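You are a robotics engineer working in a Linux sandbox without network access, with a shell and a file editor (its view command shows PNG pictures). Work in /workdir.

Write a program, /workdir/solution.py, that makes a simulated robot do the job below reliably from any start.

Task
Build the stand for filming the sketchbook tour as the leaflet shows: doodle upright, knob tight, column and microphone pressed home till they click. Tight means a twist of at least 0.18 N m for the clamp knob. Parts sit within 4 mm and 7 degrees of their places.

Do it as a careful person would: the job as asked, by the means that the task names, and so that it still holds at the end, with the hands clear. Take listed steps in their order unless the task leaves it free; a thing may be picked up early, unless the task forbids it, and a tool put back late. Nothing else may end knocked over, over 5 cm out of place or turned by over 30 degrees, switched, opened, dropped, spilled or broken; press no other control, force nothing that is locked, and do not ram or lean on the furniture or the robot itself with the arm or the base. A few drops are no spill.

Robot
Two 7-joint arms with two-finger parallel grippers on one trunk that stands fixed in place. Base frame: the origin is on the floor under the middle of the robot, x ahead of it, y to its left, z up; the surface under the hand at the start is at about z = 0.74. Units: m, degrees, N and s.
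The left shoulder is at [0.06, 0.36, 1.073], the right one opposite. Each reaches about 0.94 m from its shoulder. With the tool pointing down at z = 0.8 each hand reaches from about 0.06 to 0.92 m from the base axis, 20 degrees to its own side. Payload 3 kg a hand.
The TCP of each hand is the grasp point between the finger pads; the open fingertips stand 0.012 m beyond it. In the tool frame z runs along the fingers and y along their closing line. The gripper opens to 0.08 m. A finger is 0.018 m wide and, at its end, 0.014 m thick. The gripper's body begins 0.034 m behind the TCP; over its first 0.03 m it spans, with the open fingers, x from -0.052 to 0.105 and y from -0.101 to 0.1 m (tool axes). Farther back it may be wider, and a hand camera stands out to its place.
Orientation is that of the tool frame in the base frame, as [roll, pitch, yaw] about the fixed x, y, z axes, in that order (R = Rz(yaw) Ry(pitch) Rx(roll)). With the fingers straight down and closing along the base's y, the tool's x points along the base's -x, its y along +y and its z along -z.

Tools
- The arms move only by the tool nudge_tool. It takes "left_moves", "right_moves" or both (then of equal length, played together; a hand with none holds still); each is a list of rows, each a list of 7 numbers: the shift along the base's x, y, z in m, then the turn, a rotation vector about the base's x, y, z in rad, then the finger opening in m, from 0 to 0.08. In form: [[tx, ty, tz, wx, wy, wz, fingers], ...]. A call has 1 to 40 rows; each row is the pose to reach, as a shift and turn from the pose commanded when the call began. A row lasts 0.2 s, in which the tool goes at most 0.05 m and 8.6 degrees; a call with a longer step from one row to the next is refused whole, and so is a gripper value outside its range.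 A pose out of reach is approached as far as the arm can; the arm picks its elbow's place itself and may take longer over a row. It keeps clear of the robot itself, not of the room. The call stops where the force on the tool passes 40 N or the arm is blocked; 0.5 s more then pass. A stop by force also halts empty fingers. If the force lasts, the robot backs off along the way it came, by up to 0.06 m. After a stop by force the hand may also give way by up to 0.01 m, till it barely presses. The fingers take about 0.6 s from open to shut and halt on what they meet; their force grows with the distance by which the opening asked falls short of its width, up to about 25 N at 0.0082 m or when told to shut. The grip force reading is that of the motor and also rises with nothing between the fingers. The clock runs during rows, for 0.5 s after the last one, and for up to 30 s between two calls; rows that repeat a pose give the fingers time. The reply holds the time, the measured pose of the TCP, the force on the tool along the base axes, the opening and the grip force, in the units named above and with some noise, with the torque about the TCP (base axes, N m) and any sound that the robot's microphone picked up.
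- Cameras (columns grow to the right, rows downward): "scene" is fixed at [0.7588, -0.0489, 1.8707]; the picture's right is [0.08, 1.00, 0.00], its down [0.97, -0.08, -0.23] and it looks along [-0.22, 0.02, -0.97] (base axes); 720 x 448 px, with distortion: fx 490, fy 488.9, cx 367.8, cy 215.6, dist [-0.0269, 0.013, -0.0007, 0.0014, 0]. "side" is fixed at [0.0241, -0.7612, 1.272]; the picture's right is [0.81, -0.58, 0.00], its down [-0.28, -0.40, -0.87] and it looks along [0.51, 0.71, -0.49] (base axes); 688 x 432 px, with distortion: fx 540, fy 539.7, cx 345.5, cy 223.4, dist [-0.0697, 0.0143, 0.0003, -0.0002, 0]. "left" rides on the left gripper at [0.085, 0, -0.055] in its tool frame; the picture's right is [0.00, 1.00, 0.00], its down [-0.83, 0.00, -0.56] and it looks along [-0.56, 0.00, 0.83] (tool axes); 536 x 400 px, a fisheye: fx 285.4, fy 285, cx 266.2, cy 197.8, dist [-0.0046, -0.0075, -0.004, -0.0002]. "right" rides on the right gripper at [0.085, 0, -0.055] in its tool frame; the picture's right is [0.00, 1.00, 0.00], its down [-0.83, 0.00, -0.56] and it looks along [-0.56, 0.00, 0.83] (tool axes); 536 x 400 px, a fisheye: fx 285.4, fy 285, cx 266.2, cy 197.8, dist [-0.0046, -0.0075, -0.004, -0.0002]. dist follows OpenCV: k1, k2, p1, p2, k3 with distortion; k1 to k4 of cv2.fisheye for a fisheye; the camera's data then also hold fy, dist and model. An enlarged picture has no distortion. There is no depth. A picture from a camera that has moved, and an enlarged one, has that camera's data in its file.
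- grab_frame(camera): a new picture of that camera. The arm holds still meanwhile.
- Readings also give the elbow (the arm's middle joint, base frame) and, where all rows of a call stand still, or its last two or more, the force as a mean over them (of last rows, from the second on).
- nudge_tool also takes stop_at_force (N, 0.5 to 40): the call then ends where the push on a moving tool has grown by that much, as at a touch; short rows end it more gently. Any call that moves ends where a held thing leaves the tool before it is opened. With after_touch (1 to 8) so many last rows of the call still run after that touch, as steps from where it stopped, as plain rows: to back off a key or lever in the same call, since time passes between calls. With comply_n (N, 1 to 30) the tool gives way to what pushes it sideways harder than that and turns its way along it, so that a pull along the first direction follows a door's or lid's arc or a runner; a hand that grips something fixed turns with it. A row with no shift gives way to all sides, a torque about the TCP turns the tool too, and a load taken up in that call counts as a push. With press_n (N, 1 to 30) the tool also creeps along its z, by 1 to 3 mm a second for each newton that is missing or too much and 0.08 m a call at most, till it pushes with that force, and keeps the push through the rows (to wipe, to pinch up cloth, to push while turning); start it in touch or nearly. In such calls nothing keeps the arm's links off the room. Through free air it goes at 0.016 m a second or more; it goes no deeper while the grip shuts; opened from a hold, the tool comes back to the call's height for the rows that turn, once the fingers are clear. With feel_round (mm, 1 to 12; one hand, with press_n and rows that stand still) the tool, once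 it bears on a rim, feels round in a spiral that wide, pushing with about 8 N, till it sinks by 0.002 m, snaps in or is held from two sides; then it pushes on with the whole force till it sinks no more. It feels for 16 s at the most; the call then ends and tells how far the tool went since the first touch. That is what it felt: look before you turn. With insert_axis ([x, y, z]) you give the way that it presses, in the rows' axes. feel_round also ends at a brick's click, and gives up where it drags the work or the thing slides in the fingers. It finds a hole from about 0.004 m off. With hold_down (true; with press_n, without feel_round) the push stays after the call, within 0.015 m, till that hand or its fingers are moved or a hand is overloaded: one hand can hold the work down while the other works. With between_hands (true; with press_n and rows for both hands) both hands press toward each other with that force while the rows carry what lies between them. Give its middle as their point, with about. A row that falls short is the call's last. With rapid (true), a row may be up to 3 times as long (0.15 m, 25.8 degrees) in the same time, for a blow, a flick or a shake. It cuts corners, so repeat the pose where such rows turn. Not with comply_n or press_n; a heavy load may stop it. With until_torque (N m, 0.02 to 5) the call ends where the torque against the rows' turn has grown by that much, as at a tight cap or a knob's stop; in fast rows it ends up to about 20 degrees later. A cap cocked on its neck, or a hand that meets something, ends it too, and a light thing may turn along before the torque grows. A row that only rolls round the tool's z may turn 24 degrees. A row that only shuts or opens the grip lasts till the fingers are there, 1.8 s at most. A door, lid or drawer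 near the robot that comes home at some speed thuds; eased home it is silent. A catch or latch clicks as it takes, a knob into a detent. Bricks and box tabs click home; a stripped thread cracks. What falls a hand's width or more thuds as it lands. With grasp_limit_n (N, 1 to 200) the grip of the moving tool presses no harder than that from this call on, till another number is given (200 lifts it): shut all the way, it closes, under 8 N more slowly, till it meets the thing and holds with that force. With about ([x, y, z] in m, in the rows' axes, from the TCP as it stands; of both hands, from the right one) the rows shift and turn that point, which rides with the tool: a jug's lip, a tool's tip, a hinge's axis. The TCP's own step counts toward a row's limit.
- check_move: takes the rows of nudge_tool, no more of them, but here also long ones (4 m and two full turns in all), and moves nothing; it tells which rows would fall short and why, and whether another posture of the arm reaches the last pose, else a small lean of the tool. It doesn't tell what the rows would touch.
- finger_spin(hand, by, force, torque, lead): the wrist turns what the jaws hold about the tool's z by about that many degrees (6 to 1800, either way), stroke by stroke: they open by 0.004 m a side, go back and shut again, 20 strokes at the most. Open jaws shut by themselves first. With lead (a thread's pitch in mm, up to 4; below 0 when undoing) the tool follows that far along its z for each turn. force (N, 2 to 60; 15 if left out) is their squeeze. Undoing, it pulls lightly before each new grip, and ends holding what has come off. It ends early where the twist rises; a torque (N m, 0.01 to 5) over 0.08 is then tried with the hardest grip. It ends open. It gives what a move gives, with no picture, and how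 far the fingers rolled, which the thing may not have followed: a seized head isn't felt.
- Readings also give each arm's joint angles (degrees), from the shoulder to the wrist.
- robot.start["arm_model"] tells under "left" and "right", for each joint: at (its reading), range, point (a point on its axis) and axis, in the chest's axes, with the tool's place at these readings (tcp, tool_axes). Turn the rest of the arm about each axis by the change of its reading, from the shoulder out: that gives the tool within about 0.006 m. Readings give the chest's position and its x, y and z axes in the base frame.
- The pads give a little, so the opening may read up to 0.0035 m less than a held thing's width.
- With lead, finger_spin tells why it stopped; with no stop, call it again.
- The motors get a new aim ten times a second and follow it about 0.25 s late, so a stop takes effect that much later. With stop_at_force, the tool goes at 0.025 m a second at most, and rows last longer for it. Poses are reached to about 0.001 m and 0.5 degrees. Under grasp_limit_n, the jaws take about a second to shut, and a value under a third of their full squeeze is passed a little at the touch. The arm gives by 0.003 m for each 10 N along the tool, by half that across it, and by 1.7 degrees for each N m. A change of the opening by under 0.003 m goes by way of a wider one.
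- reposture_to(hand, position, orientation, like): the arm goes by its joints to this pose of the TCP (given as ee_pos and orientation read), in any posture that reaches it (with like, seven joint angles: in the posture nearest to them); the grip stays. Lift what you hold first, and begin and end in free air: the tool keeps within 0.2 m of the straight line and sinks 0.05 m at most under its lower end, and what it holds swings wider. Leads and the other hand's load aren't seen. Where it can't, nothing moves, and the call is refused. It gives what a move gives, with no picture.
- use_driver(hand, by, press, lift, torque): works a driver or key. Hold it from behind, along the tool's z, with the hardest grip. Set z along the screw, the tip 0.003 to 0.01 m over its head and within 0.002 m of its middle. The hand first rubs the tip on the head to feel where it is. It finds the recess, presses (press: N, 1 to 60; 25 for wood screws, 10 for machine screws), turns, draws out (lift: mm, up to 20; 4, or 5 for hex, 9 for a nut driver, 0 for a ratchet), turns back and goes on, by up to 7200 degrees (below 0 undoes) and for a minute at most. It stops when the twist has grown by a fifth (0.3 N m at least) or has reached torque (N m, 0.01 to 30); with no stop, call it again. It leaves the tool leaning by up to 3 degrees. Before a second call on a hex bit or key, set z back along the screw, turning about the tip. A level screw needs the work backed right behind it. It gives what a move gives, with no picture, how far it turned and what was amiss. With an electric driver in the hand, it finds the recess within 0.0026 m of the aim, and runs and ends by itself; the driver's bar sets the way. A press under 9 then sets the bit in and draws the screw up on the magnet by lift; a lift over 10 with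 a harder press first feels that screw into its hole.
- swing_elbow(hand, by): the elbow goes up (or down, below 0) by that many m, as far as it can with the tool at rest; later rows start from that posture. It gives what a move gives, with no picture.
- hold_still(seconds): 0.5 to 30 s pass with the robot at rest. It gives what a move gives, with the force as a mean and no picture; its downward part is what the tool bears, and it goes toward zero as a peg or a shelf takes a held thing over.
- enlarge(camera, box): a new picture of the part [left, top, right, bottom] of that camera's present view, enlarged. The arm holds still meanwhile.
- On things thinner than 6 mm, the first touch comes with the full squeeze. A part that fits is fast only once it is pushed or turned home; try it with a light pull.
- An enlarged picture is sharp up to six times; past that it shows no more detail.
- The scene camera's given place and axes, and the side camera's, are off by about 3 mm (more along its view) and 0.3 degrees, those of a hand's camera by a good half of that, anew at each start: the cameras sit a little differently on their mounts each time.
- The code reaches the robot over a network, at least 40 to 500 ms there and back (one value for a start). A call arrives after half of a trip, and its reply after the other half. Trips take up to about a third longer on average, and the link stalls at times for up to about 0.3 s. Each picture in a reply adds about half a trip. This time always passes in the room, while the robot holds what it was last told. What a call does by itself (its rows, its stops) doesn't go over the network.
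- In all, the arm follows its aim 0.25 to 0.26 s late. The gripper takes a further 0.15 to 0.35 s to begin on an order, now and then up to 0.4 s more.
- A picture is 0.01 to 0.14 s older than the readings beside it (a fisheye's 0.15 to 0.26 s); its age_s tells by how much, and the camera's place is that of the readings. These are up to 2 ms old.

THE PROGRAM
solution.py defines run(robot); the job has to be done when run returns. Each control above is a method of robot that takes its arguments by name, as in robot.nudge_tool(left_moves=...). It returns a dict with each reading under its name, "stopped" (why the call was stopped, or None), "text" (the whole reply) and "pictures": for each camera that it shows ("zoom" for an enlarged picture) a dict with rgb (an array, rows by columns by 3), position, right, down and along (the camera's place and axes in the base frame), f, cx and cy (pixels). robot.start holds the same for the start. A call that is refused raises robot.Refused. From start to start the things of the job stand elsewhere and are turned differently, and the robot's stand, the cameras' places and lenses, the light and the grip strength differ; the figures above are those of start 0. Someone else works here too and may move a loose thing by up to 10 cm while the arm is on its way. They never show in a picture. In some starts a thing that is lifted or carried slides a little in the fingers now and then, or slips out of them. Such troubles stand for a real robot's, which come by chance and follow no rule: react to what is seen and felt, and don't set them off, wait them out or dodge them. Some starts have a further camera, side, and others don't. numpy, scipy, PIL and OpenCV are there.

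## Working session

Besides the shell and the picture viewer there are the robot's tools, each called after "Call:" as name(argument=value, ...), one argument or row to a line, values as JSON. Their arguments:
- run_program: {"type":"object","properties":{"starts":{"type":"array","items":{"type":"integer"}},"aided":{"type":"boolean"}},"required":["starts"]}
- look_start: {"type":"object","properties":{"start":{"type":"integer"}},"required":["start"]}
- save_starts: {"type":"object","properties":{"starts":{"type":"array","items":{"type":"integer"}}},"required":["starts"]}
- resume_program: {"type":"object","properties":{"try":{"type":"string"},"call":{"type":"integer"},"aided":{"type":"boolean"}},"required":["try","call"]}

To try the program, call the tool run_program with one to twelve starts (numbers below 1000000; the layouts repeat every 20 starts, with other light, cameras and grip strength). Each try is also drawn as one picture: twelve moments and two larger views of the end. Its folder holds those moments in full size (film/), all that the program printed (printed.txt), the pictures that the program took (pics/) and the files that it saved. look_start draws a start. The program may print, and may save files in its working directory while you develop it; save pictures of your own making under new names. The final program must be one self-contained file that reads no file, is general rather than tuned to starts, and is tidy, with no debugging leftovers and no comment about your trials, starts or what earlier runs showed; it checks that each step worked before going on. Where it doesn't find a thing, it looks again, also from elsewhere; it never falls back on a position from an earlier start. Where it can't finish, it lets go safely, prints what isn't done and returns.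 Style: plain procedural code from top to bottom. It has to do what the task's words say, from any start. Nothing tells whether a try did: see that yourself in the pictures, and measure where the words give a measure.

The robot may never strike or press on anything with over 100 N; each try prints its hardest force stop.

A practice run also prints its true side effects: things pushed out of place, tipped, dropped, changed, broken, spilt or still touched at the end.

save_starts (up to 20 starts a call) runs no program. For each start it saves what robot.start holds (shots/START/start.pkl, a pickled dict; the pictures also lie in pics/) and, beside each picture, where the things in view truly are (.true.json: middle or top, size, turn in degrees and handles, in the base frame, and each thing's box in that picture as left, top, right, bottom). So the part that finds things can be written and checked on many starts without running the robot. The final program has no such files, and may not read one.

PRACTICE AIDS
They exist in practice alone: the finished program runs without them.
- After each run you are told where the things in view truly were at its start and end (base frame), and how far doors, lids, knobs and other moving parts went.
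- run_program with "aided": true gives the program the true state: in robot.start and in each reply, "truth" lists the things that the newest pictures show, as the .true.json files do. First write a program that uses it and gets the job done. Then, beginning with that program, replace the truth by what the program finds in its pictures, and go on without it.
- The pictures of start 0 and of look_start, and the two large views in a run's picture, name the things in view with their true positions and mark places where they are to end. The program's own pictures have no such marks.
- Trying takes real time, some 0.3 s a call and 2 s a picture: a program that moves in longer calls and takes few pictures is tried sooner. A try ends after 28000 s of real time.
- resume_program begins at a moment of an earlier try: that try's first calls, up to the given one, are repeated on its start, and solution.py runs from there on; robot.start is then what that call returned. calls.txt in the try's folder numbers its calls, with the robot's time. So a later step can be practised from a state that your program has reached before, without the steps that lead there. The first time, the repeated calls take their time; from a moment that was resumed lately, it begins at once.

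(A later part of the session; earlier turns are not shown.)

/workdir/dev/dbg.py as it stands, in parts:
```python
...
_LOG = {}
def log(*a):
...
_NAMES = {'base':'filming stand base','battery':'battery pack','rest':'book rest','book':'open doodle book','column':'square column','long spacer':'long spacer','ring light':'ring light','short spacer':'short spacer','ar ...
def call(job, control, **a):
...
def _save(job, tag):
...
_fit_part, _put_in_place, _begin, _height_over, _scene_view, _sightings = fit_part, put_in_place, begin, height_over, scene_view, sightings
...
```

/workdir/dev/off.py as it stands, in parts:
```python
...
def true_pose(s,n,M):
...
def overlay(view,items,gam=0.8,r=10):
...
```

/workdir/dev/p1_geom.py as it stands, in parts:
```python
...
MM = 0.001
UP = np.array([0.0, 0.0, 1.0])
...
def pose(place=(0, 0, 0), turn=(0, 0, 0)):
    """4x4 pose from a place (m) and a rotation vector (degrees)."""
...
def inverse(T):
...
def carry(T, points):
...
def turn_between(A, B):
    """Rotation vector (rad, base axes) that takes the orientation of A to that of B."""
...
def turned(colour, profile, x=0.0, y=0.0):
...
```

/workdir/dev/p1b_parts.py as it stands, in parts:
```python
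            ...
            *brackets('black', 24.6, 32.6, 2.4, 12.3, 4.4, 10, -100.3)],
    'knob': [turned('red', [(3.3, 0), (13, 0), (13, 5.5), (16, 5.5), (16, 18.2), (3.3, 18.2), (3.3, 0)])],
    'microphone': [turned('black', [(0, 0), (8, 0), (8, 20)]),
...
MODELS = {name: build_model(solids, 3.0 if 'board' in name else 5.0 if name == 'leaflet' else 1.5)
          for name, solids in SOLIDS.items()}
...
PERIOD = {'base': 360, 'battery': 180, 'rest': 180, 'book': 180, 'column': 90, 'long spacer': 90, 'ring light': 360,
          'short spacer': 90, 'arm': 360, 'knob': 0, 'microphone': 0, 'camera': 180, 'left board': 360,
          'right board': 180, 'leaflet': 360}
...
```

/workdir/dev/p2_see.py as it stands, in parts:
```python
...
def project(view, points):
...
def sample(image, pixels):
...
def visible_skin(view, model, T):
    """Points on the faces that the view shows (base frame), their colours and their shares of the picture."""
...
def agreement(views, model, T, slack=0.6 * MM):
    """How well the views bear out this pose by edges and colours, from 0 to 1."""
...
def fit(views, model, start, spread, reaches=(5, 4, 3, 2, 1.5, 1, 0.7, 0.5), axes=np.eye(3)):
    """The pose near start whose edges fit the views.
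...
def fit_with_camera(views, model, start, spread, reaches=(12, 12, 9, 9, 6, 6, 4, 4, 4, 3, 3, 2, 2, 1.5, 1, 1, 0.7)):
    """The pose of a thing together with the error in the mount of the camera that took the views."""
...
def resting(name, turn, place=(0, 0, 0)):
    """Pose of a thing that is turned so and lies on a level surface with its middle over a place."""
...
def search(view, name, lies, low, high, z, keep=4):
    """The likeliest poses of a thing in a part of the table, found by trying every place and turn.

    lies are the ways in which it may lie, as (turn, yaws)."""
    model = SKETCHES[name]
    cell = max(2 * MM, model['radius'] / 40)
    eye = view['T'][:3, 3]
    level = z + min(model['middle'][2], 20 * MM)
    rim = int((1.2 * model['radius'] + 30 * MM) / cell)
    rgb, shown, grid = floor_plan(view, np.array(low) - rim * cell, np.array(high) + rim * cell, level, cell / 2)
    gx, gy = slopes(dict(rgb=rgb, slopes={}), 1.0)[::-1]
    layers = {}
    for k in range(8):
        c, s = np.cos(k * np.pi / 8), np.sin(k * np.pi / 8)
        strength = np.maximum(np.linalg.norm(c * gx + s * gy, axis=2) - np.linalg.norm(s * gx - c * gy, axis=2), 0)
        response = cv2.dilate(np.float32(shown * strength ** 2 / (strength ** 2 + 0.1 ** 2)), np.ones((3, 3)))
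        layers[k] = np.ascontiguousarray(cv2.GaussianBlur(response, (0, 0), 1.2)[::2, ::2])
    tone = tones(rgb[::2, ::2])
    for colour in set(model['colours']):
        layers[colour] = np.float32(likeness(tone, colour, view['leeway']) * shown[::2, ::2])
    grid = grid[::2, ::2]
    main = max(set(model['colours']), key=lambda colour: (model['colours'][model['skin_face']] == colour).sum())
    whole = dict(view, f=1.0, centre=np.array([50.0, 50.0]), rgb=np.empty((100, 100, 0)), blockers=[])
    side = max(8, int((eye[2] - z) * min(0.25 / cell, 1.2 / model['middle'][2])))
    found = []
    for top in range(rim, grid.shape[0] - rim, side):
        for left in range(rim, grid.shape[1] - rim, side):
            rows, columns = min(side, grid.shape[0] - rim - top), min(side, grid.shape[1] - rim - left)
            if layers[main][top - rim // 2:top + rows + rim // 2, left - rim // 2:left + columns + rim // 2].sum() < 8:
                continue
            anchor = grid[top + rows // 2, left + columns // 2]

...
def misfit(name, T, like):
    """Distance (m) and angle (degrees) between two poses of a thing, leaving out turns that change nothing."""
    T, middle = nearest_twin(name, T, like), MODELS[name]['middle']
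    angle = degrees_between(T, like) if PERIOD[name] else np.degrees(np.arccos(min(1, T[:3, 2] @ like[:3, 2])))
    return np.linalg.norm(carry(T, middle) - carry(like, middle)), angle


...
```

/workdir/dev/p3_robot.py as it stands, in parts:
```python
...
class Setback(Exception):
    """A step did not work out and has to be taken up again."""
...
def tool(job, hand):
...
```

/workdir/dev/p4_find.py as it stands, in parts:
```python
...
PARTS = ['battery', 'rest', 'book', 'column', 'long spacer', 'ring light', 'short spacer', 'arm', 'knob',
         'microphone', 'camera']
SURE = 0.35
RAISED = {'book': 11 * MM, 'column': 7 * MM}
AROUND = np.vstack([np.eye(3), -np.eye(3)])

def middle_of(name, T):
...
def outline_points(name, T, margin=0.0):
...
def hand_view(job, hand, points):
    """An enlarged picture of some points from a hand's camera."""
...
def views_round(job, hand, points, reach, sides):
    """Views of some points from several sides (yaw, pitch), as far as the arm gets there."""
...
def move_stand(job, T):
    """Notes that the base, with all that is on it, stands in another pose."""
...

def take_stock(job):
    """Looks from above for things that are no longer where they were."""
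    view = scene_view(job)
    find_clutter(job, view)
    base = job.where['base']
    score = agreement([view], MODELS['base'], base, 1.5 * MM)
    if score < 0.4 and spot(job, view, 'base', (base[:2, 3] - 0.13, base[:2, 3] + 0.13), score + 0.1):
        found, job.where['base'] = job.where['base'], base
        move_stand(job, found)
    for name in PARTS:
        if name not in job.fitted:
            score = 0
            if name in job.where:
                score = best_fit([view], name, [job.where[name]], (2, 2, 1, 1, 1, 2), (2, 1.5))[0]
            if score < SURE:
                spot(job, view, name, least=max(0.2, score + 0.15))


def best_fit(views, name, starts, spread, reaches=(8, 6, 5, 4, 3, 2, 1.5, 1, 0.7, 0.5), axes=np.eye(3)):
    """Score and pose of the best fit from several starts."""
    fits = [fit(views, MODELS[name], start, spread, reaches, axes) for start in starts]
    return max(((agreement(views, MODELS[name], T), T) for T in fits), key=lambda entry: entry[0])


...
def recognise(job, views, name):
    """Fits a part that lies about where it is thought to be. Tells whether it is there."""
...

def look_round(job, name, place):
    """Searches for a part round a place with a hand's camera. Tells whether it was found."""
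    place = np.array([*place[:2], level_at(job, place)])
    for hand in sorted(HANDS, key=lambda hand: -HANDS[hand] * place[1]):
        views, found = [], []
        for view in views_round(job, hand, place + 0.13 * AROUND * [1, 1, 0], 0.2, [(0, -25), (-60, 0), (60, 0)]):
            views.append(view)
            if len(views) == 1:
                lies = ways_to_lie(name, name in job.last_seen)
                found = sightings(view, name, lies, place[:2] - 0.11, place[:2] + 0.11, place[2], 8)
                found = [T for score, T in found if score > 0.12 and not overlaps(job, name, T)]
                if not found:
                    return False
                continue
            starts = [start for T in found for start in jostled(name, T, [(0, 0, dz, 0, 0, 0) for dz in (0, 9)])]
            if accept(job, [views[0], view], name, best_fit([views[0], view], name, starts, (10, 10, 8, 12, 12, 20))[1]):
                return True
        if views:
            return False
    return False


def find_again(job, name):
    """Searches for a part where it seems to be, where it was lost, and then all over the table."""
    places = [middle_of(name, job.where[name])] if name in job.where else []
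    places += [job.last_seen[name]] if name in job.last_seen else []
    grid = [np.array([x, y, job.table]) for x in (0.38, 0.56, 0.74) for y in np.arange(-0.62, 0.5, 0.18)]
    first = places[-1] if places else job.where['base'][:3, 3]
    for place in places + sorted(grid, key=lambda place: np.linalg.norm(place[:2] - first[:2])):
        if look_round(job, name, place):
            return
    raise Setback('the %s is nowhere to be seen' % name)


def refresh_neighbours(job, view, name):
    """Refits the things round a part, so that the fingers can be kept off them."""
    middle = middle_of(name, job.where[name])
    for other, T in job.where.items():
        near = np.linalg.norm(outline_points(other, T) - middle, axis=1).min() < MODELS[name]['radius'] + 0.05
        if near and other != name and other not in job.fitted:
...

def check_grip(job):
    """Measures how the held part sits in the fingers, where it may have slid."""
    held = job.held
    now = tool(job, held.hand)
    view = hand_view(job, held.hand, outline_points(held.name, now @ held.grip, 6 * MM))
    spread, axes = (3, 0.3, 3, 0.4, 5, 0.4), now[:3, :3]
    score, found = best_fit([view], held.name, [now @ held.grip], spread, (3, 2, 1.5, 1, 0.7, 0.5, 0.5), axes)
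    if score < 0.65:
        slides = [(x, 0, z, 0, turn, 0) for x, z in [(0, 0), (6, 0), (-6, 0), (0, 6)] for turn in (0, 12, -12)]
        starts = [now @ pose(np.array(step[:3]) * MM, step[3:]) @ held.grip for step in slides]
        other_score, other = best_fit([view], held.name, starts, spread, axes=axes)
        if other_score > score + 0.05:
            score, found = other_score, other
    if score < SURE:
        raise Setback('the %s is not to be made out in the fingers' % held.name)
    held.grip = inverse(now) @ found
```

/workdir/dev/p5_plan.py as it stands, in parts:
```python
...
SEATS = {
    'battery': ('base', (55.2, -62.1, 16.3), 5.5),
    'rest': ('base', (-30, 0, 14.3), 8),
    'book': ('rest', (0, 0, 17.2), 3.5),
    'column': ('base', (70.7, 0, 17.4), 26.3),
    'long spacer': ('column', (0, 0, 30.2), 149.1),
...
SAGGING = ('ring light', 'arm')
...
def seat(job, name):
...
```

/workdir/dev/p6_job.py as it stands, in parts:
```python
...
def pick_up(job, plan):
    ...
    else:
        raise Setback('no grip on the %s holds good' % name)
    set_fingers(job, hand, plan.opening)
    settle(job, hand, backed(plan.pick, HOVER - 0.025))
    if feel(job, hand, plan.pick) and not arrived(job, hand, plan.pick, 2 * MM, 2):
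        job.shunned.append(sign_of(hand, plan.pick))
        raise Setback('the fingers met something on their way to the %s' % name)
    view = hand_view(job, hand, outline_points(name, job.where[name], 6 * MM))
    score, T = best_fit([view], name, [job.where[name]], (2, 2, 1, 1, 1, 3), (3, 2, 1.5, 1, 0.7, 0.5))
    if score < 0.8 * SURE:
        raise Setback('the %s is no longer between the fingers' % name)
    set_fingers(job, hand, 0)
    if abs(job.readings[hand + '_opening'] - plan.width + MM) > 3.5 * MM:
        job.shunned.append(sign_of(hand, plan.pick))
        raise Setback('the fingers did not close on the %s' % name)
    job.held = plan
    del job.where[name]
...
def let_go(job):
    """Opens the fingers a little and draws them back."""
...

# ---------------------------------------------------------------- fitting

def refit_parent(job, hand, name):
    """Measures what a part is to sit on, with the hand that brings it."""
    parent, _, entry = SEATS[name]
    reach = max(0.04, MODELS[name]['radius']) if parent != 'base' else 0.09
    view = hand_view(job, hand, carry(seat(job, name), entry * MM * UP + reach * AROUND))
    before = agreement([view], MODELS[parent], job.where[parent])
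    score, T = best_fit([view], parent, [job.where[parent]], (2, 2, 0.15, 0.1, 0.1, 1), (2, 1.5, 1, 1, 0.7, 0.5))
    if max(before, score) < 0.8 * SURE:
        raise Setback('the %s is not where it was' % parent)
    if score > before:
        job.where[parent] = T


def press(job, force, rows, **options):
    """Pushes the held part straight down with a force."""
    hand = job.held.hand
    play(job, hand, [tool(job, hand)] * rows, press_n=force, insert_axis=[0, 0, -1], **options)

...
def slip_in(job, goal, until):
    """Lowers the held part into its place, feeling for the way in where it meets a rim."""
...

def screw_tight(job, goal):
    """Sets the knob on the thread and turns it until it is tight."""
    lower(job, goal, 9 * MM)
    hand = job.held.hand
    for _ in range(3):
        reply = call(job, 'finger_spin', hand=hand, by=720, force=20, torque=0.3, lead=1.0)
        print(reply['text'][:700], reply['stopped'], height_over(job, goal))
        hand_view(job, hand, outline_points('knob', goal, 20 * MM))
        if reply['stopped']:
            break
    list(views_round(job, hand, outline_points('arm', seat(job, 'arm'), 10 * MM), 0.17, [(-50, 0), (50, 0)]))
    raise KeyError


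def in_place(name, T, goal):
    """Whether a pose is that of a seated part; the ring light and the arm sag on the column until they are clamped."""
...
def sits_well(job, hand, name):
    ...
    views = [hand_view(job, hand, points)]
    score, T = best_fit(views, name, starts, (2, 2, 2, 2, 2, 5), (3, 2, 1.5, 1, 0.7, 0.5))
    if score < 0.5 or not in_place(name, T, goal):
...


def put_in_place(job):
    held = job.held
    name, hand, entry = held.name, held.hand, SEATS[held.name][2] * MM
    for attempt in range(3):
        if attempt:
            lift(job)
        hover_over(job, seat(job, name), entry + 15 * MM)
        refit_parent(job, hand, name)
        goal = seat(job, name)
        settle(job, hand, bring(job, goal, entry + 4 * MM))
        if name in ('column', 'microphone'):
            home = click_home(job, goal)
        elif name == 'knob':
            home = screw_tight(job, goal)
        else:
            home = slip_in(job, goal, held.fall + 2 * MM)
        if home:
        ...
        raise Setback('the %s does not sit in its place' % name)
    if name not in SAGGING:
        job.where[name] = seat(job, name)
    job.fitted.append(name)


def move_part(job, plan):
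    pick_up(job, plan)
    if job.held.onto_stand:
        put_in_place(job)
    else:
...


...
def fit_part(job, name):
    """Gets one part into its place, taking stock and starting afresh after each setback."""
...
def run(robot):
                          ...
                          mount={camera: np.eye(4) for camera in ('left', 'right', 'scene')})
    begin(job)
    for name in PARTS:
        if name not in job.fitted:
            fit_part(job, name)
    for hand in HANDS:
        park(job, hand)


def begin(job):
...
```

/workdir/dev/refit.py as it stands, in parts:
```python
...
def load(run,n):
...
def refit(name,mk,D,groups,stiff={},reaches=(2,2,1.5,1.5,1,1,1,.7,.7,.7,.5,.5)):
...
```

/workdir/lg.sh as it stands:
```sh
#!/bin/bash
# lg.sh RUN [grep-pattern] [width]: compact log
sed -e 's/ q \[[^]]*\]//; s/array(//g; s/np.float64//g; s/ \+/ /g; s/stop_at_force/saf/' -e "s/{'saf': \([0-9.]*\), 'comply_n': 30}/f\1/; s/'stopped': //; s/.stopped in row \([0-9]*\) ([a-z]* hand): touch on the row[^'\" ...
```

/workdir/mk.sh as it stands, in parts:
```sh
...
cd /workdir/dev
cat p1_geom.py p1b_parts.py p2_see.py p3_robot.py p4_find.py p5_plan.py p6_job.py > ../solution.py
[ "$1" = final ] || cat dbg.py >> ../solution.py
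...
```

View /tmp/m.png

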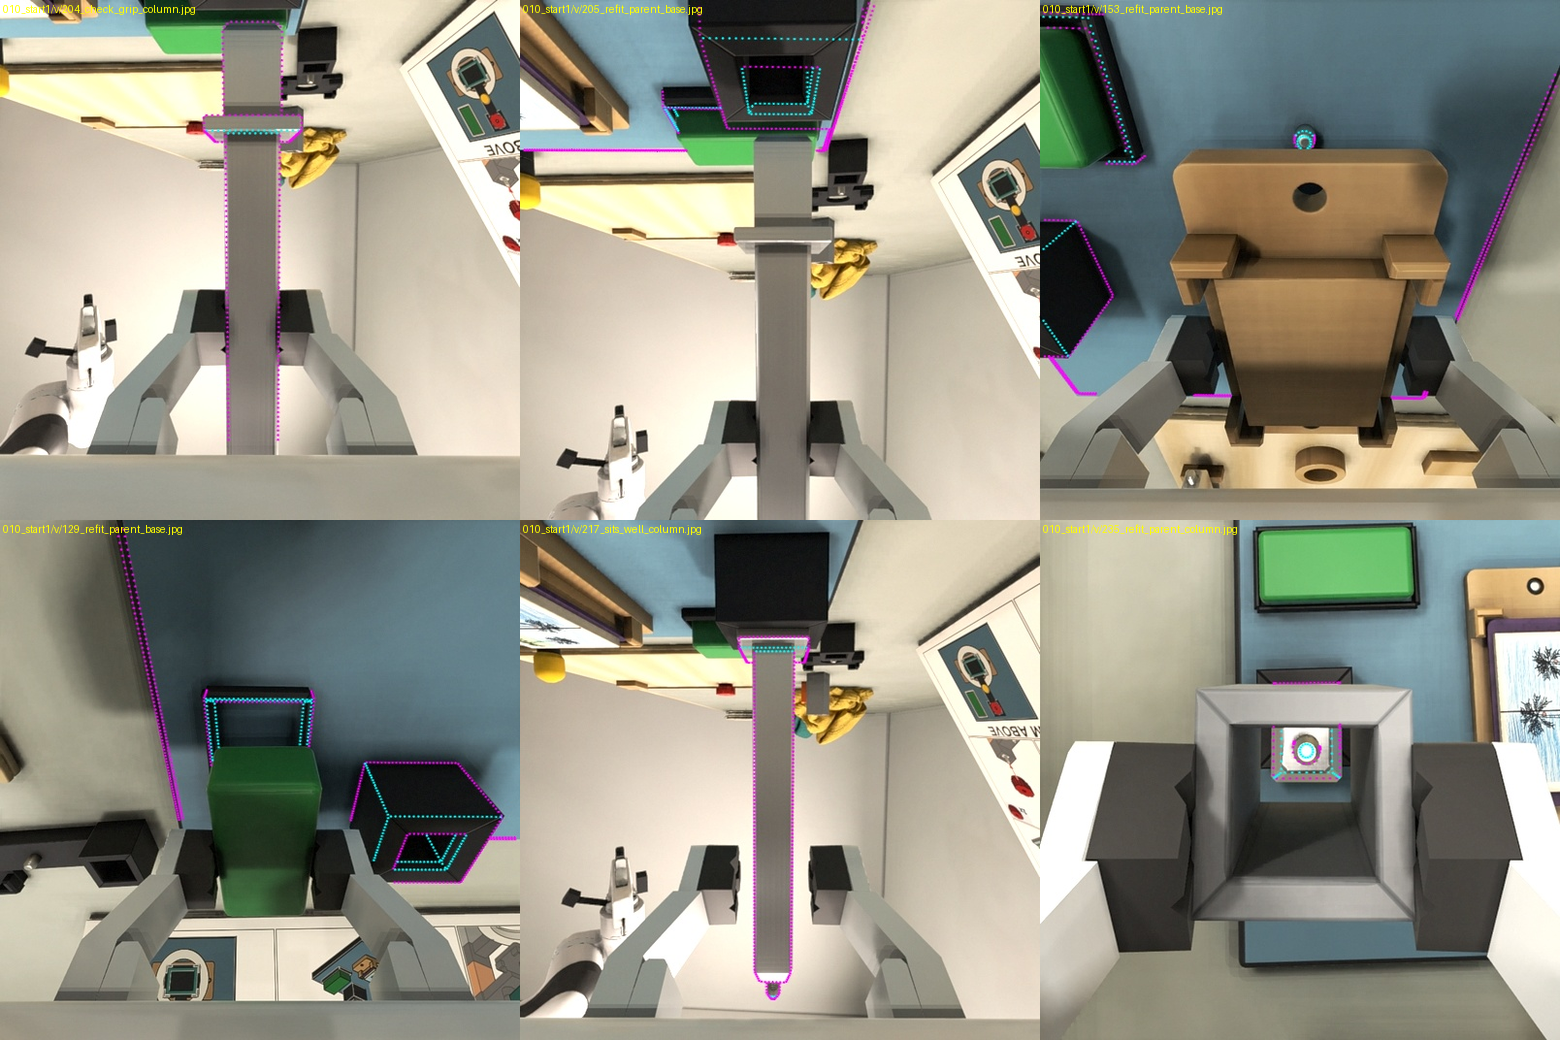

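```bash
cd /workdir && cat > ed.py <<'EOF'
def sub(f,a,b):
    f='/workdir/dev/'+f;s=open(f).read(); assert s.count(a)==1,(f,a,s.count(a)); open(f,'w').write(s.replace(a,b))
def func(f,name,new):
    import re
    f='/workdir/dev/'+f;s=open(f).read();m=re.search(r'^def %s\(.*?(?=^\S|\Z)'%name,s,re.S|re.M)
    a=m.start();m2=re.search(r'\n\n\n|\Z',s[a:]);b=a+m2.start()
    end='\n' if b==len(s) else ''
    open(f,'w').write(s[:a]+new.strip('\n')+end+s[b:] if new.strip() else s[:a]+s[b+3:])
EOF
python3 - <<'EOF'
from ed import *
func('p1_geom.py','fluted','''
def fluted(colour, profile):
    """A round thing with nine lobes."""
    angles = np.radians(np.arange(0, 360, 40)[:, None] + [-13.3, -8.3, 8.3, 13.3]).ravel()
    outline = np.column_stack([np.cos(angles), np.sin(angles), 0 * angles]) * np.tile([0.917, 1, 1, 0.917], 9)[:, None]
    return colour, np.array([r * outline + z * UP for r, z in profile]) * MM
''')
sub('p1b_parts.py',"[turned('red', [(3.3, 0), (13, 0), (13, 5.5), (16, 5.5), (16, 18.2), (3.3, 18.2), (3.3, 0)])],","[turned('red', [(3.3, 6), (3.3, 0), (12, 0), (12, 6)]), fluted('red', [(3.4, 6), (16, 6), (16, 18), (3.4, 18), (3.4, 6)])],")
sub('p1b_parts.py',"'knob': 0, 'microphone': 0","'knob': 40, 'microphone': 0")
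sub('p2_see.py',"if PERIOD[name] else np.degrees","if PERIOD[name] > 40 else np.degrees")
sub('p2_see.py',"    level = z + min(model['middle'][2], 20 * MM)\n","    height = max(carry(resting(name, turn), model['middle'])[2] for turn, _ in lies)\n    level = z + min(height, 20 * MM)\n")
sub('p2_see.py',"1.2 / model['middle'][2])))","1.2 / height)))")
sub('p4_find.py','''    fits = [fit(views, MODELS[name], start, spread, reaches, axes) for start in starts]
''','''    if name == 'knob':
        starts = [start @ pose(turn=(0, 0, yaw)) for start in starts for yaw in (0, 13, -13)]
    fits = [fit(views, MODELS[name], start, spread, reaches, axes) for start in starts]
''')
func('p4_find.py','check_grip','''
def check_grip(job):
    """Measures how the held part sits in the fingers, where it may have slid."""
    held = job.held
    now = tool(job, held.hand)
    view = hand_view(job, held.hand, outline_points(held.name, now @ held.grip, 6 * MM))
    score, found = best_fit([view], held.name, [now @ held.grip], (0.4, 0.2, 0.4, 0.3, 1, 0.3), FINE, now[:3, :3])
    slides = [(0, 0)] if score > 0.65 else [(0, 0), (6, 0), (-6, 0), (0, 6)]
    starts = [now @ pose((x * MM, 0, z * MM), (0, turn, 0)) @ held.grip for x, z in slides for turn in (0, 12, -12)]
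    slid_score, slid = best_fit([view], held.name, starts, (3, 0.3, 3, 0.4, 5, 0.4), axes=now[:3, :3])
    if slid_score > score + 0.05:
        score, found = slid_score, slid
    if score < SURE:
        raise Setback('the %s is not to be made out in the fingers' % held.name)
    held.grip = inverse(now) @ found
''')
sub('p4_find.py',"SURE = 0.35\n","SURE = 0.35\nFINE = (3, 2, 1.5, 1, 0.7, 0.5, 0.5)\n")
sub('p4_find.py','''def take_stock(job):''','''def measure_stand(job, hand):
    """Measures where the base stands, from two sides."""
    base = job.where['base']
    views = list(views_round(job, hand, outline_points('base', base), 0.24, [(45, -15), (-45, -15)]))
    if views:
        score, T = best_fit(views, 'base', [base], (8, 8, 0.1, 0.02, 0.02, 4))
        if score > SURE + 0.1:
            return move_stand(job, T)
    raise Setback('the base is not where it was')


def take_stock(job):''')
func('p4_find.py','find_again','''
def find_again(job, name):
    """Searches for a part where it seems to be, where it was lost, and then all over the table."""
    places = [job.last_seen[name]] if name in job.last_seen else []
    if name in job.where:
        places.insert(0, middle_of(name, job.where[name]))
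        hand, points = nearer_hand(places[0]), outline_points(name, job.where[name], 20 * MM)
        views = list(views_round(job, hand, points, 0.17, [(-50, 0), (50, 0)]))
        if len(views) > 1 and recognise(job, views, name):
            return
    grid = [np.array([x, y, job.table]) for x in (0.38, 0.56, 0.74) for y in np.arange(-0.62, 0.5, 0.18)]
    first = places[-1] if places else job.where['base'][:3, 3]
    for place in places + sorted(grid, key=lambda place: np.linalg.norm(place[:2] - first[:2])):
        if look_round(job, name, place):
            return
    raise Setback('the %s is nowhere to be seen' % name)
''')
sub('p4_find.py','''def look_round(job''','''def nearer_hand(place):
    return 'left' if place[1] > 0 else 'right'


def look_round(job''')
sub('p6_job.py',"(2, 2, 1, 1, 1, 3), (3, 2, 1.5, 1, 0.7, 0.5))","(2, 2, 1, 1, 1, 3), FINE)")
sub('p6_job.py',"(2, 2, 2, 2, 2, 5), (3, 2, 1.5, 1, 0.7, 0.5))","(2, 2, 2, 2, 2, 5), FINE)")
func('p6_job.py','refit_parent','''
def refit_parent(job, hand, name):
    """Measures what a part is to sit on, with the hand that brings it."""
    parent, _, entry = SEATS[name]
    reach = max(0.04, MODELS[name]['radius']) if parent != 'base' else 0.09
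    view = hand_view(job, hand, carry(seat(job, name), entry * MM * UP + reach * AROUND))
    start = job.where[parent]
    score, T = best_fit([view], parent, [start], (0.4, 0.4, 0.15, 0.02, 0.02, 0.02), FINE)
    moved_score, moved = best_fit([view], parent, [start], (4, 4, 0.15, 0.02, 0.02, 2))
    if moved_score > score + 0.08:
        score, T = moved_score, moved
    if score < 0.8 * SURE:
        raise Setback('the %s is not where it was' % parent)
    if parent == 'base':
        move_stand(job, T)
    job.where[parent] = T
''')
func('p6_job.py','screw_tight','''
def screw_tight(job, goal):
    """Sets the knob on the thread and turns it until the twist is well over what counts as tight."""
    if not slip_in(job, goal, 8.7 * MM):
        return False
    hand = job.held.hand
    for _ in range(3):
        reply = call(job, 'finger_spin', hand=hand, by=1440, force=20, torque=TIGHT, lead=PITCH)
        if reply['stopped']:
            break
    if 'torque asked for' in str(reply['stopped']):
        return True
    let_go(job)
    raise Setback('the knob does not come tight')
''')
sub('p6_job.py','''# ---------------------------------------------------------------- fitting

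''','''# ---------------------------------------------------------------- fitting

TIGHT = 0.3
PITCH = 1.0


''')
sub('p6_job.py','''    if name not in SAGGING:
        job.where[name] = seat(job, name)
    job.fitted.append(name)
''','''    job.fitted.append(name)
    for settled in SAGGING + (name,) if name == 'knob' else [] if name in SAGGING else [name]:
        job.where[settled] = seat(job, settled)
''')
sub('p6_job.py','''def move_part(job, plan):
''','''def move_part(job, plan):
    if plan.onto_stand and plan.name == 'column':
        measure_stand(job, plan.hand)
''')
sub('p6_job.py','''    begin(job)
    for name in PARTS:
        if name not in job.fitted:
            fit_part(job, name)
''','''    begin(job)
    for name in PARTS:
        if name not in job.fitted:
            fit_part(job, name)
''')
s=open('dev/dbg.py').read()
s=s.replace('''def put_in_place(job):
    _save(job, 'held' + job.held.name)
    return _put_in_place(job)
''','''def put_in_place(job):
    _save(job, 'held' + job.held.name)
    r = _put_in_place(job)
    tr = _LOG.get('truth')
    if tr:
        t = lambda n: tr[_NAMES[n]]
        B = pose(np.array(t('base')['centre']) - MODELS['base']['middle'] * UP, (0, 0, t('base').get('yaw', t('base').get('turn', 0)) + 90)); W = {'base': B}
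        for n in job.fitted[1:]: W[n] = W[SEATS[n][0]] @ pose(np.array(SEATS[n][1]) * MM)
        if len(job.fitted) == 2: log('truth', t('base'))
        log('TRUE', 'base', t('base')['centre'], t('base').get('yaw'), '; '.join('%s %s %s' % (n[:4], ((t(n)['centre'] - middle_of(n, W[n])) / MM).round(1), t(n).get('yaw')) for n in job.fitted[1:] if len(job.fitted) == 12 or n in job.fitted[-1:] + ['column']))
    return r
''')
open('dev/dbg.py','w').write(s)
EOF
cat shots/1/pics/*scene*.true.json 2>/dev/null | head -c 500; ls shots/1 shots/1/pics | head; ./mk.sh
```

```text
{"time_s": 0.0, "things": [{"name": "long spacer", "centre": [0.675, -0.445, 0.77], "size": [0.026, 0.026, 0.06], "yaw": -154.0, "tilt": 0, "foot_top_z": [0.74, 0.8], "box": [426, 113, 443, 137]}, {"name": "ring light", "centre": [0.473, 0.23, 0.757], "size": [0.1, 0.163, 0.022], "yaw": -94.0, "tilt": 0, "foot_top_z": [0.746, 0.768], "box": [213, 308, 264, 382]}, {"name": "short spacer", "centre": [0.667, -0.53, 0.758], "size": [0.026, 0.026, 0.035], "yaw": 96.0, "tilt": 0, "foot_top_z": [0.74, shots/1:
pics
start.pkl

shots/1/pics:
000_left.json
000_left.png
000_left.true.json
000_right.json
000_right.png
1920 ../solution.py
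```

Call:
run_program(
  starts=[21,24,22],
  aided=true,
)

```text
start 21: the program ran to its end; ended at 43 s after 27 calls; force stops 0; side effects: none; picture: runs/013_start21/film.png
truly, at the start (base frame, m): long spacer middle [0.675, -0.445, 0.77], turned -154.0 degrees; ring light middle [0.473, 0.23, 0.757], turned -94.0 degrees; short spacer middle [0.667, -0.53, 0.758], turned 96.0 degrees; camera arm middle [0.676, -0.294, 0.751], turned 5.0 degrees; small camera middle [0.372, -0.179, 0.758], turned 120.0 degrees; battery pack middle [0.368, -0.063, 0.75], turned 46.0 degrees; book rest middle [0.478, -0.365, 0.756], turned -90.0 degrees; open doodle book middle [0.383, -0.475, 0.758], turned -90.0 degrees; square column middle [0.616, 0.17, 0.763], turned -110.0 degrees; clamp knob middle [0.527, -0.5, 0.755], turned 132.0 degrees; microphone middle [0.439, -0.227, 0.761], turned 22.0 degrees; filming stand base middle [0.56, -0.1, 0.762], turned -90.0 degrees; filming stand leaflet middle [0.843, -0.074, 0.873], turned -89.0 degrees; stand parts board middle [0.505, 0.17, 0.749], turned -94.0 degrees; stand parts board middle [0.483, -0.405, 0.747], turned -90.0 degrees
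truly, at the end (base frame, m): long spacer middle [0.675, -0.445, 0.77], turned -154.0 degrees; ring light middle [0.473, 0.23, 0.757], turned -94.0 degrees; short spacer middle [0.667, -0.53, 0.758], turned 96.0 degrees; camera arm middle [0.676, -0.294, 0.751], turned 5.0 degrees; small camera middle [0.372, -0.179, 0.758], turned 120.0 degrees; battery pack middle [0.368, -0.063, 0.75], turned 46.0 degrees; book rest middle [0.478, -0.365, 0.756], turned -90.0 degrees; open doodle book middle [0.383, -0.475, 0.758], turned -90.0 degrees; square column middle [0.616, 0.17, 0.763], turned -110.0 degrees; clamp knob middle [0.527, -0.5, 0.755], turned 132.0 degrees; microphone middle [0.439, -0.227, 0.761], turned 22.0 degrees; filming stand base middle [0.56, -0.1, 0.762], turned -90.0 degrees; filming stand leaflet middle [0.843, -0.074, 0.873], turned -89.0 degrees; stand parts board middle [0.505, 0.17, 0.749], turned -94.0 degrees; stand parts board middle [0.483, -0.405, 0.747], turned -90.0 degrees
ack (most recent call last):
  File "solution.py", line 1917, in run
    try: _run(robot)
         ~~~~^^^^^^^
  File "solution.py", line 1808, in run
    begin(job)
    ~~~~~^^^^^
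  File "solution.py", line 1910, in begin
    _begin(job)
    ~~~~~~^^^^^
  File "solution.py", line 1820, in begin
    survey(job)
    ~~~~~~^^^^^
  File "solution.py", line 1106, in survey
    calibrate(job, hand)
    ~~~~~~~~~^^^^^^^^^^^
  File "solution.py", line 1060, in calibrate
    raise Setback('the %s camera does not make out the base' % hand)
<run_path>.Setback: the left camera does not make out the base

start 24: the program ran to its end; ended at 57 s after 41 calls; force stops 0; side effects: none; picture: runs/013_start24/film.png
truly, at the start (base frame, m): long spacer middle [0.416, -0.263, 0.776], turned 30.0 degrees; ring light middle [0.48, 0.315, 0.757], turned -93.0 degrees; short spacer middle [0.558, -0.381, 0.763], turned -167.0 degrees; camera arm middle [0.527, -0.266, 0.757], turned 14.0 degrees; small camera middle [0.725, 0.281, 0.758], turned 68.0 degrees; battery pack middle [0.371, 0.015, 0.75], turned -124.0 degrees; book rest middle [0.439, -0.475, 0.75], turned -21.0 degrees; open doodle book middle [0.41, -0.345, 0.758], turned -90.0 degrees; square column middle [0.624, 0.257, 0.763], turned -109.0 degrees; clamp knob middle [0.338, -0.152, 0.749], turned 79.0 degrees; microphone middle [0.632, -0.247, 0.767], turned 28.0 degrees; stand parts board middle [0.51, -0.275, 0.747], turned -90.0 degrees; filming stand base middle [0.56, 0.0, 0.762], turned -90.0 degrees; yellow t-shirt middle [0.711, -0.578, 0.777], its own corners (two of the hem, then the upper outer ends) [[0.63, -0.534, 0.742], [0.798, -0.509, 0.752], [0.776, -0.564, 0.741], [0.676, -0.579, 0.741]], the middle of its top edge [0.798, -0.639, 0.746], 19% lying open; filming stand leaflet middle [0.824, -0.05, 0.873], turned -88.0 degrees; stand parts board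 middle [0.514, 0.256, 0.749], turned -93.0 degrees
truly, at the end (base frame, m): long spacer middle [0.416, -0.263, 0.776], turned 30.0 degrees; ring light middle [0.48, 0.315, 0.757], turned -93.0 degrees; short spacer middle [0.558, -0.381, 0.763], turned -167.0 degrees; camera arm middle [0.527, -0.266, 0.757], turned 14.0 degrees; small camera middle [0.725, 0.281, 0.758], turned 68.0 degrees; battery pack middle [0.371, 0.015, 0.75], turned -124.0 degrees; book rest middle [0.439, -0.475, 0.75], turned -21.0 degrees; open doodle book middle [0.41, -0.345, 0.758], turned -90.0 degrees; square column middle [0.624, 0.257, 0.763], turned -109.0 degrees; clamp knob middle [0.338, -0.152, 0.749], turned 79.0 degrees; microphone middle [0.632, -0.247, 0.767], turned 28.0 degrees; filming stand base middle [0.56, 0.0, 0.762], turned -90.0 degrees; filming stand leaflet middle [0.824, -0.05, 0.873], turned -88.0 degrees; stand parts board middle [0.514, 0.256, 0.749], turned -93.0 degrees; stand parts board middle [0.51, -0.275, 0.747], turned -90.0 degrees
ck (most recent call last):
  File "solution.py", line 1917, in run
    try: _run(robot)
         ~~~~^^^^^^^
  File "solution.py", line 1808, in run
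    begin(job)
    ~~~~~^^^^^
  File "solution.py", line 1910, in begin
    _begin(job)
    ~~~~~~^^^^^
  File "solution.py", line 1820, in begin
    survey(job)
    ~~~~~~^^^^^
  File "solution.py", line 1106, in survey
    calibrate(job, hand)
    ~~~~~~~~~^^^^^^^^^^^
  File "solution.py", line 1060, in calibrate
    raise Setback('the %s camera does not make out the base' % hand)
<run_path>.Setback: the right camera does not make out the base

start 22: the program ran to its end; ended at 40 s after 27 calls; force stops 0; side effects: none; picture: runs/013_start22/film.png
truly, at the start (base frame, m): long spacer middle [0.505, -0.01, 0.77], turned 115.0 degrees; ring light middle [0.59, 0.377, 0.757], turned -87.0 degrees; short spacer middle [0.783, -0.1, 0.758], turned 87.0 degrees; camera arm middle [0.724, -0.315, 0.757], turned 108.0 degrees; small camera middle [0.609, 0.273, 0.765], turned -179.0 degrees; battery pack middle [0.499, 0.125, 0.75], turned -32.0 degrees; book rest middle [0.585, -0.179, 0.756], turned 111.0 degrees; open doodle book middle [0.51, -0.295, 0.758], turned -90.0 degrees; square column middle [0.739, 0.333, 0.763], turned -102.0 degrees; clamp knob middle [0.478, -0.404, 0.749], turned -28.0 degrees; microphone middle [0.809, -0.219, 0.761], turned 151.0 degrees; stand parts board middle [0.61, -0.225, 0.747], turned -90.0 degrees; stand parts board middle [0.629, 0.321, 0.749], turned -87.0 degrees; filming stand base middle [0.66, 0.05, 0.762], turned -90.0 degrees; filming stand leaflet middle [0.924, 0.031, 0.873], turned -91.0 degrees
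truly, at the end (base frame, m): long spacer middle [0.505, -0.01, 0.77], turned 115.0 degrees; ring light middle [0.59, 0.377, 0.757], turned -87.0 degrees; short spacer middle [0.783, -0.1, 0.758], turned 87.0 degrees; camera arm middle [0.724, -0.315, 0.757], turned 108.0 degrees; small camera middle [0.609, 0.273, 0.765], turned -179.0 degrees; battery pack middle [0.499, 0.125, 0.75], turned -32.0 degrees; book rest middle [0.585, -0.179, 0.756], turned 111.0 degrees; open doodle book middle [0.51, -0.295, 0.758], turned -90.0 degrees; square column middle [0.739, 0.333, 0.763], turned -102.0 degrees; clamp knob middle [0.478, -0.404, 0.749], turned -28.0 degrees; microphone middle [0.809, -0.219, 0.761], turned 151.0 degrees; filming stand base middle [0.66, 0.05, 0.762], turned -90.0 degrees; filming stand leaflet middle [0.924, 0.031, 0.873], turned -91.0 degrees; stand parts board middle [0.61, -0.225, 0.747], turned -90.0 degrees; stand parts board middle [0.629, 0.321, 0.749], turned -87.0 degrees
ack (most recent call last):
  File "solution.py", line 1917, in run
    try: _run(robot)
         ~~~~^^^^^^^
  File "solution.py", line 1808, in run
    begin(job)
    ~~~~~^^^^^
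  File "solution.py", line 1910, in begin
    _begin(job)
    ~~~~~~^^^^^
  File "solution.py", line 1820, in begin
    survey(job)
    ~~~~~~^^^^^
  File "solution.py", line 1106, in survey
    calibrate(job, hand)
    ~~~~~~~~~^^^^^^^^^^^
  File "solution.py", line 1060, in calibrate
    raise Setback('the %s camera does not make out the base' % hand)
<run_path>.Setback: the left camera does not make out the base
```

```bash
cd /workdir; ls runs | tail -3; for r in $(ls runs | tail -3); do echo "## $r"; ./lg.sh $r 'SETBACK|^TRUE|^cpu|Error' 330; done
```

```text
013_start21
013_start22
013_start24
## 013_start21
SETBACK the left camera does not make out the base
cpu 9
## 013_start22
SETBACK the left camera does not make out the base
cpu 10
## 013_start24
SETBACK the right camera does not make out the base
cpu 11
```

```bash
cd /workdir && cat > dev/t_cal.py <<'EOF'
exec(open('/workdir/dev/refit.py').read())
import os
BASE_BLUE = np.array([94.0, 125.0, 136.0])
def parts(views, model, T, slack=0.6*MM):
    old=dict(COLOURS)
    full=agreement(views,model,T,slack)
    for k in COLOURS: COLOURS[k]=[(-9,9)]*3
    e=agreement(views,model,T,slack);COLOURS.update(old);return '%.2f=%.2f*%.2f'%(full,e,full/e)
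ims=[]
for run in sys.argv[1:]:
    s=int(run.split('start')[1]);ns=sorted(int(os.path.basename(f)[:3]) for f in glob.glob(f'/workdir/runs/{run}/v/[0-9][0-9][0-9].pkl'))[:8]
    for k in range(0,len(ns),4):
        V=[load(run,n) for n in ns[k:k+4]];model=MODELS['base'];base=dict(V[0]['named'])['base']
        skin, colours, _ = visible_skin(V[0], model, base)
        gain = BASE_BLUE / np.median(sample(V[0]['rgb'], project(V[0], skin[colours == 'blue'])), axis=0)
        V=[dict(v,rgb=v['rgb']*np.float32(gain),slopes={}) for v in V]
        T,mount=fit_with_camera(V,model,base,(20,20,10,.1,.1,5));Tt=true_pose(s,'base',MODELS)
        V=[dict(v,T=v['T']@mount) for v in V]
        print(run,ns[k],'start',(base[:3,3]-Tt[:3,3])/MM,'err',(T[:3,3]-Tt[:3,3])/MM,np.degrees(turn_between(Tt,T)),'mount',mount[:3,3]/MM,np.degrees(turn_between(np.eye(4),mount)),gain,[parts([v],model,T) for v in V])
        ims.append(np.hstack([cv2.resize(overlay(v,[(model,T)])[...,::-1],(390,390),interpolation=cv2.INTER_AREA) for v in V]))
cv2.imwrite('/tmp/m.png',np.vstack(ims[:4]))
EOF
OMP_NUM_THREADS=1 python3 dev/t_cal.py 013_start21 013_start22 013_start24 010_start1
```

```text
013_start21 18 start [-6.37 -2.76 -1.13] err [ 1.03  0.07 -0.89] [ 0.14 -0.26  0.01] mount [-0.19  1.7  -0.89] [-0.05  0.    0.02] [1.18 1.09 1.01] ['0.81=0.87*0.93', '0.73=0.77*0.95', '0.53=0.56*0.94', '0.75=0.78*0.97']
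013_start22 18 start [10.01 -0.46 -5.03] err [-0.75  0.    0.9 ] [ 0.11 -0.3  -0.15] mount [-0.7  -2.59 -4.63] [-0.12 -0.02  0.02] [0.9  0.84 0.83] ['0.74=0.79*0.93', '0.66=0.72*0.92', '0.54=0.58*0.93', '0.68=0.71*0.96']
013_start24 18 start [ 1.11  3.23 -2.92] err [-0.13 -0.43  0.82] [ 0.16 -0.23  0.01] mount [-0.22 -1.19 -3.47] [-0.17  0.01  0.02] [0.74 0.78 0.84] ['0.80=0.84*0.96', '0.74=0.77*0.96', '0.59=0.62*0.95', '0.74=0.76*0.97']
013_start24 32 start [-0.13 -0.43  0.8 ] err [ 0.18  0.23 -0.53] [ 0.11  0.02 -0.03] mount [-0.06  0.85 -0.52] [-0.11 -0.02 -0.02] [0.69 0.74 0.78] ['0.77=0.82*0.94', '0.70=0.74*0.95', '0.54=0.59*0.92', '0.72=0.76*0.95']
010_start1 18 start [-0.25 -0.   -4.03] err [-0.16  0.8   0.89] [0.33 0.49 0.08] mount [-0.33 -0.11 -1.84] [ 0.06  0.05 -0.  ] [1.71 1.59 1.53] ['0.79=0.86*0.93', '0.72=0.78*0.92', '0.62=0.69*0.90', '0.70=0.73*0.96']
010_start1 32 start [-0.16  0.81  0.88] err [0.9  0.31 1.09] [ 0.08  0.22 -0.12] mount [ 0.47  1.45 -0.94] [-0.1   0.    0.03] [1.44 1.42 1.39] ['0.83=0.87*0.96', '0.75=0.78*0.96', '0.66=0.70*0.94', '0.76=0.79*0.96']
```

View /tmp/m.png

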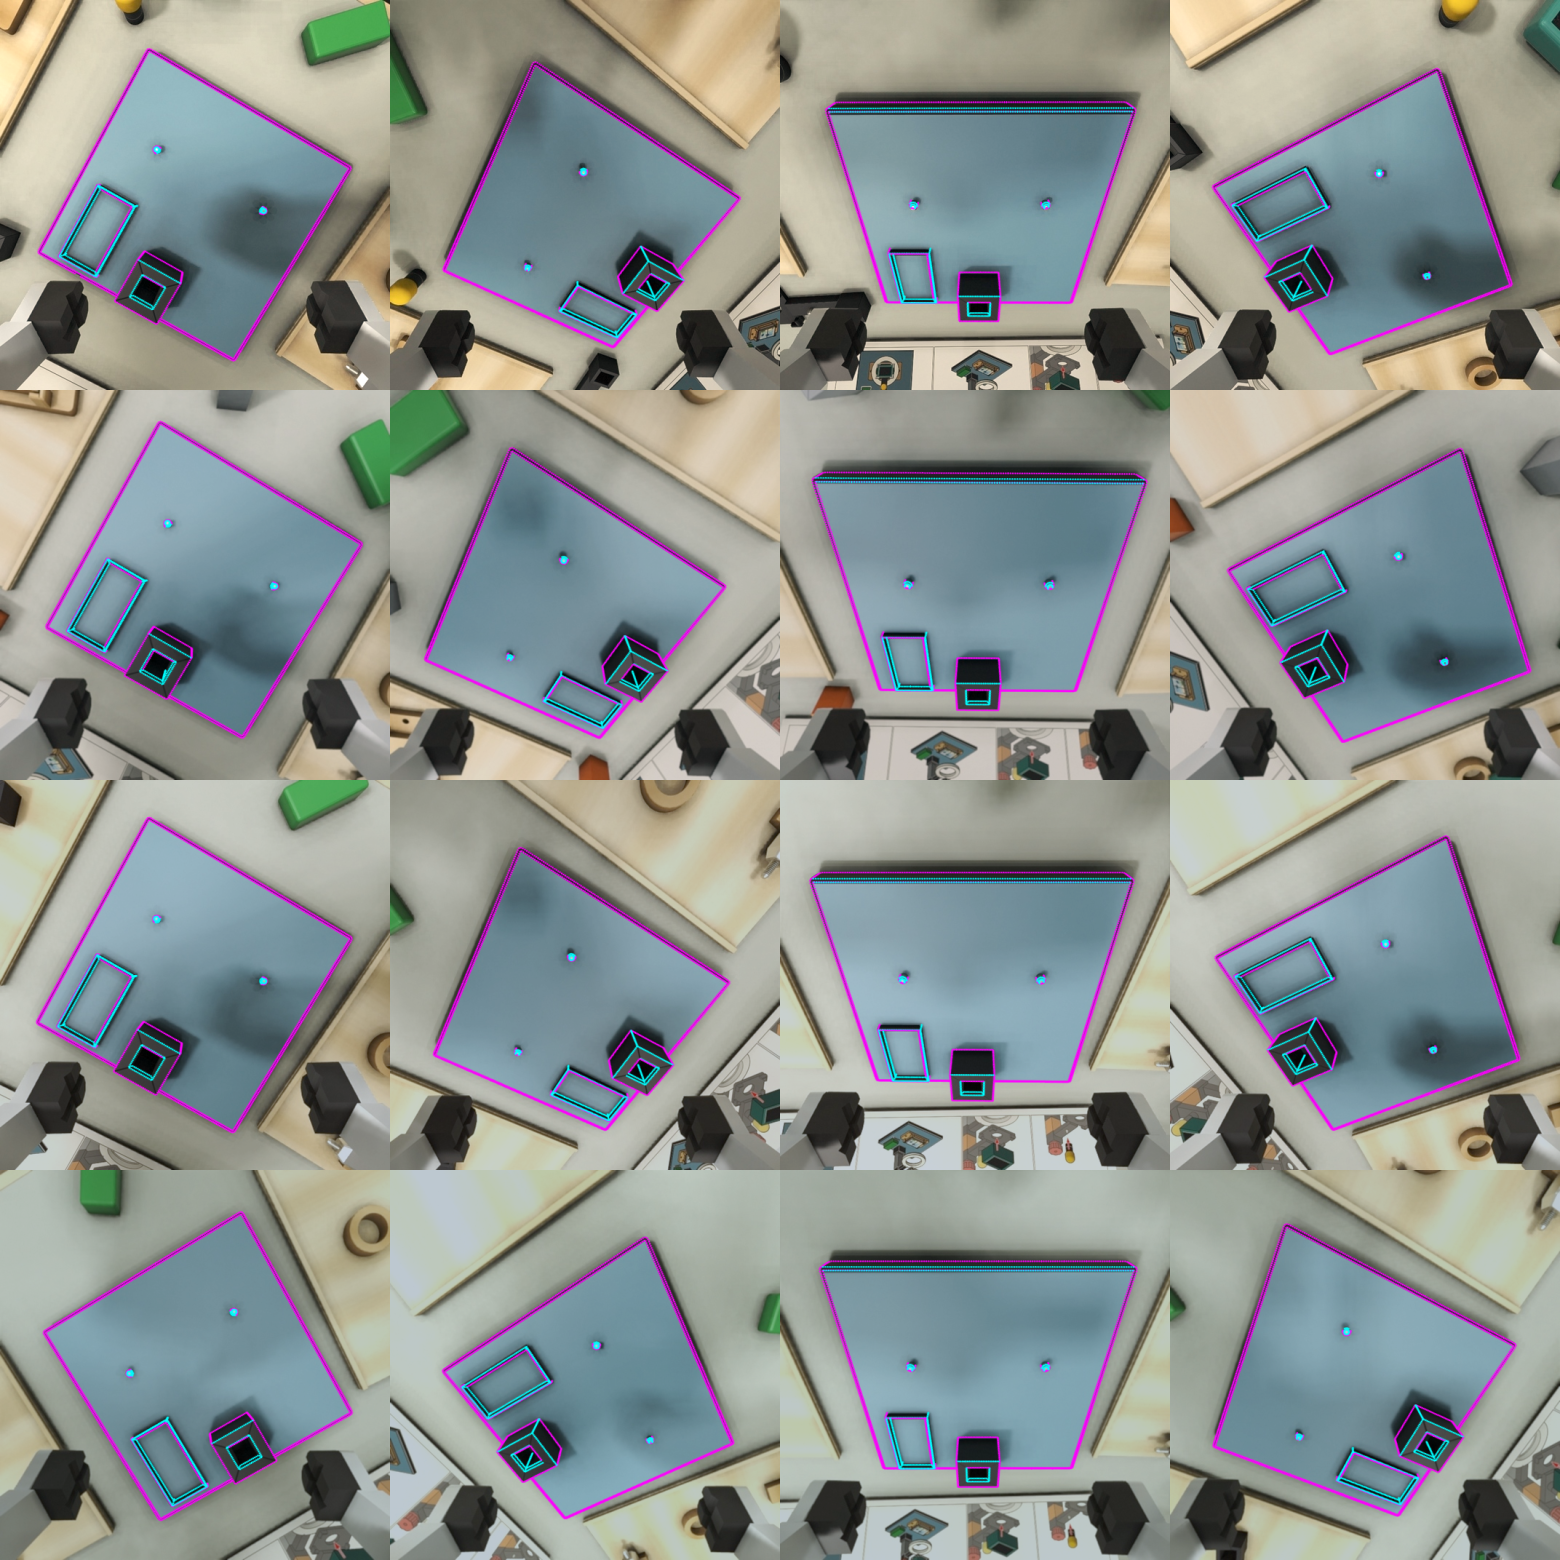

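```bash
cd /workdir && sed -i 's/(20,20,10,.1,.1,5)/(20,20,10,.01,.01,5)/; s/base=dict(V\[0\]\[.named.\])\[.base.\]/base=dict(V[0]["named"])["base"];base=pose(base[:3,3],(0,0,np.degrees(np.arctan2(base[1,0],base[0,0]))))/' dev/t_cal.py && OMP_NUM_THREADS=1 python3 dev/t_cal.py 013_start21 013_start22 013_start24 010_start1 | cut -c1-260
```

```text
013_start21 18 start [-6.37 -2.76 -1.13] err [1.21 0.16 0.74] [ 0.    0.   -0.03] mount [-0.1   2.06 -2.54] [-0.06 -0.01  0.02] [1.18 1.09 1.  ] ['0.80=0.86*0.93', '0.71=0.75*0.94', '0.61=0.65*0.94', '0.70=0.74*0.94']
013_start22 18 start [10.01 -0.46 -5.03] err [-0.7   0.01  0.84] [ 0.    0.   -0.16] mount [-0.59 -2.3  -4.56] [-0.05 -0.04  0.01] [0.91 0.83 0.82] ['0.75=0.80*0.94', '0.68=0.74*0.92', '0.57=0.63*0.89', '0.69=0.71*0.96']
013_start24 18 start [ 1.11  3.23 -2.92] err [-0.11 -0.42  0.77] [ 0.    0.   -0.01] mount [-0.08 -0.89 -3.41] [-0.09 -0.02  0.  ] [0.74 0.78 0.83] ['0.81=0.84*0.96', '0.75=0.78*0.96', '0.62=0.65*0.95', '0.75=0.77*0.97']
013_start24 32 start [-0.13 -0.43  0.8 ] err [ 0.17  0.25 -0.62] [ 0.    0.   -0.04] mount [ 0.08  0.8  -0.43] [-0.12 -0.05 -0.03] [0.69 0.74 0.78] ['0.77=0.82*0.94', '0.70=0.74*0.95', '0.53=0.58*0.91', '0.72=0.76*0.95']
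010_start1 18 start [-0.25 -0.   -4.03] err [-0.23  0.89  0.81] [0.01 0.   0.03] mount [ 0.17 -0.71 -1.86] [-0.08 -0.06 -0.03] [1.71 1.6  1.53] ['0.80=0.86*0.94', '0.71=0.77*0.92', '0.61=0.65*0.95', '0.73=0.75*0.96']
010_start1 32 start [-0.16  0.81  0.88] err [0.9  0.31 1.18] [-0.    0.   -0.12] mount [ 0.5   1.14 -1.1 ] [-0.18 -0.01  0.03] [1.45 1.42 1.39] ['0.84=0.87*0.96', '0.75=0.78*0.97', '0.65=0.70*0.92', '0.75=0.78*0.96']
```

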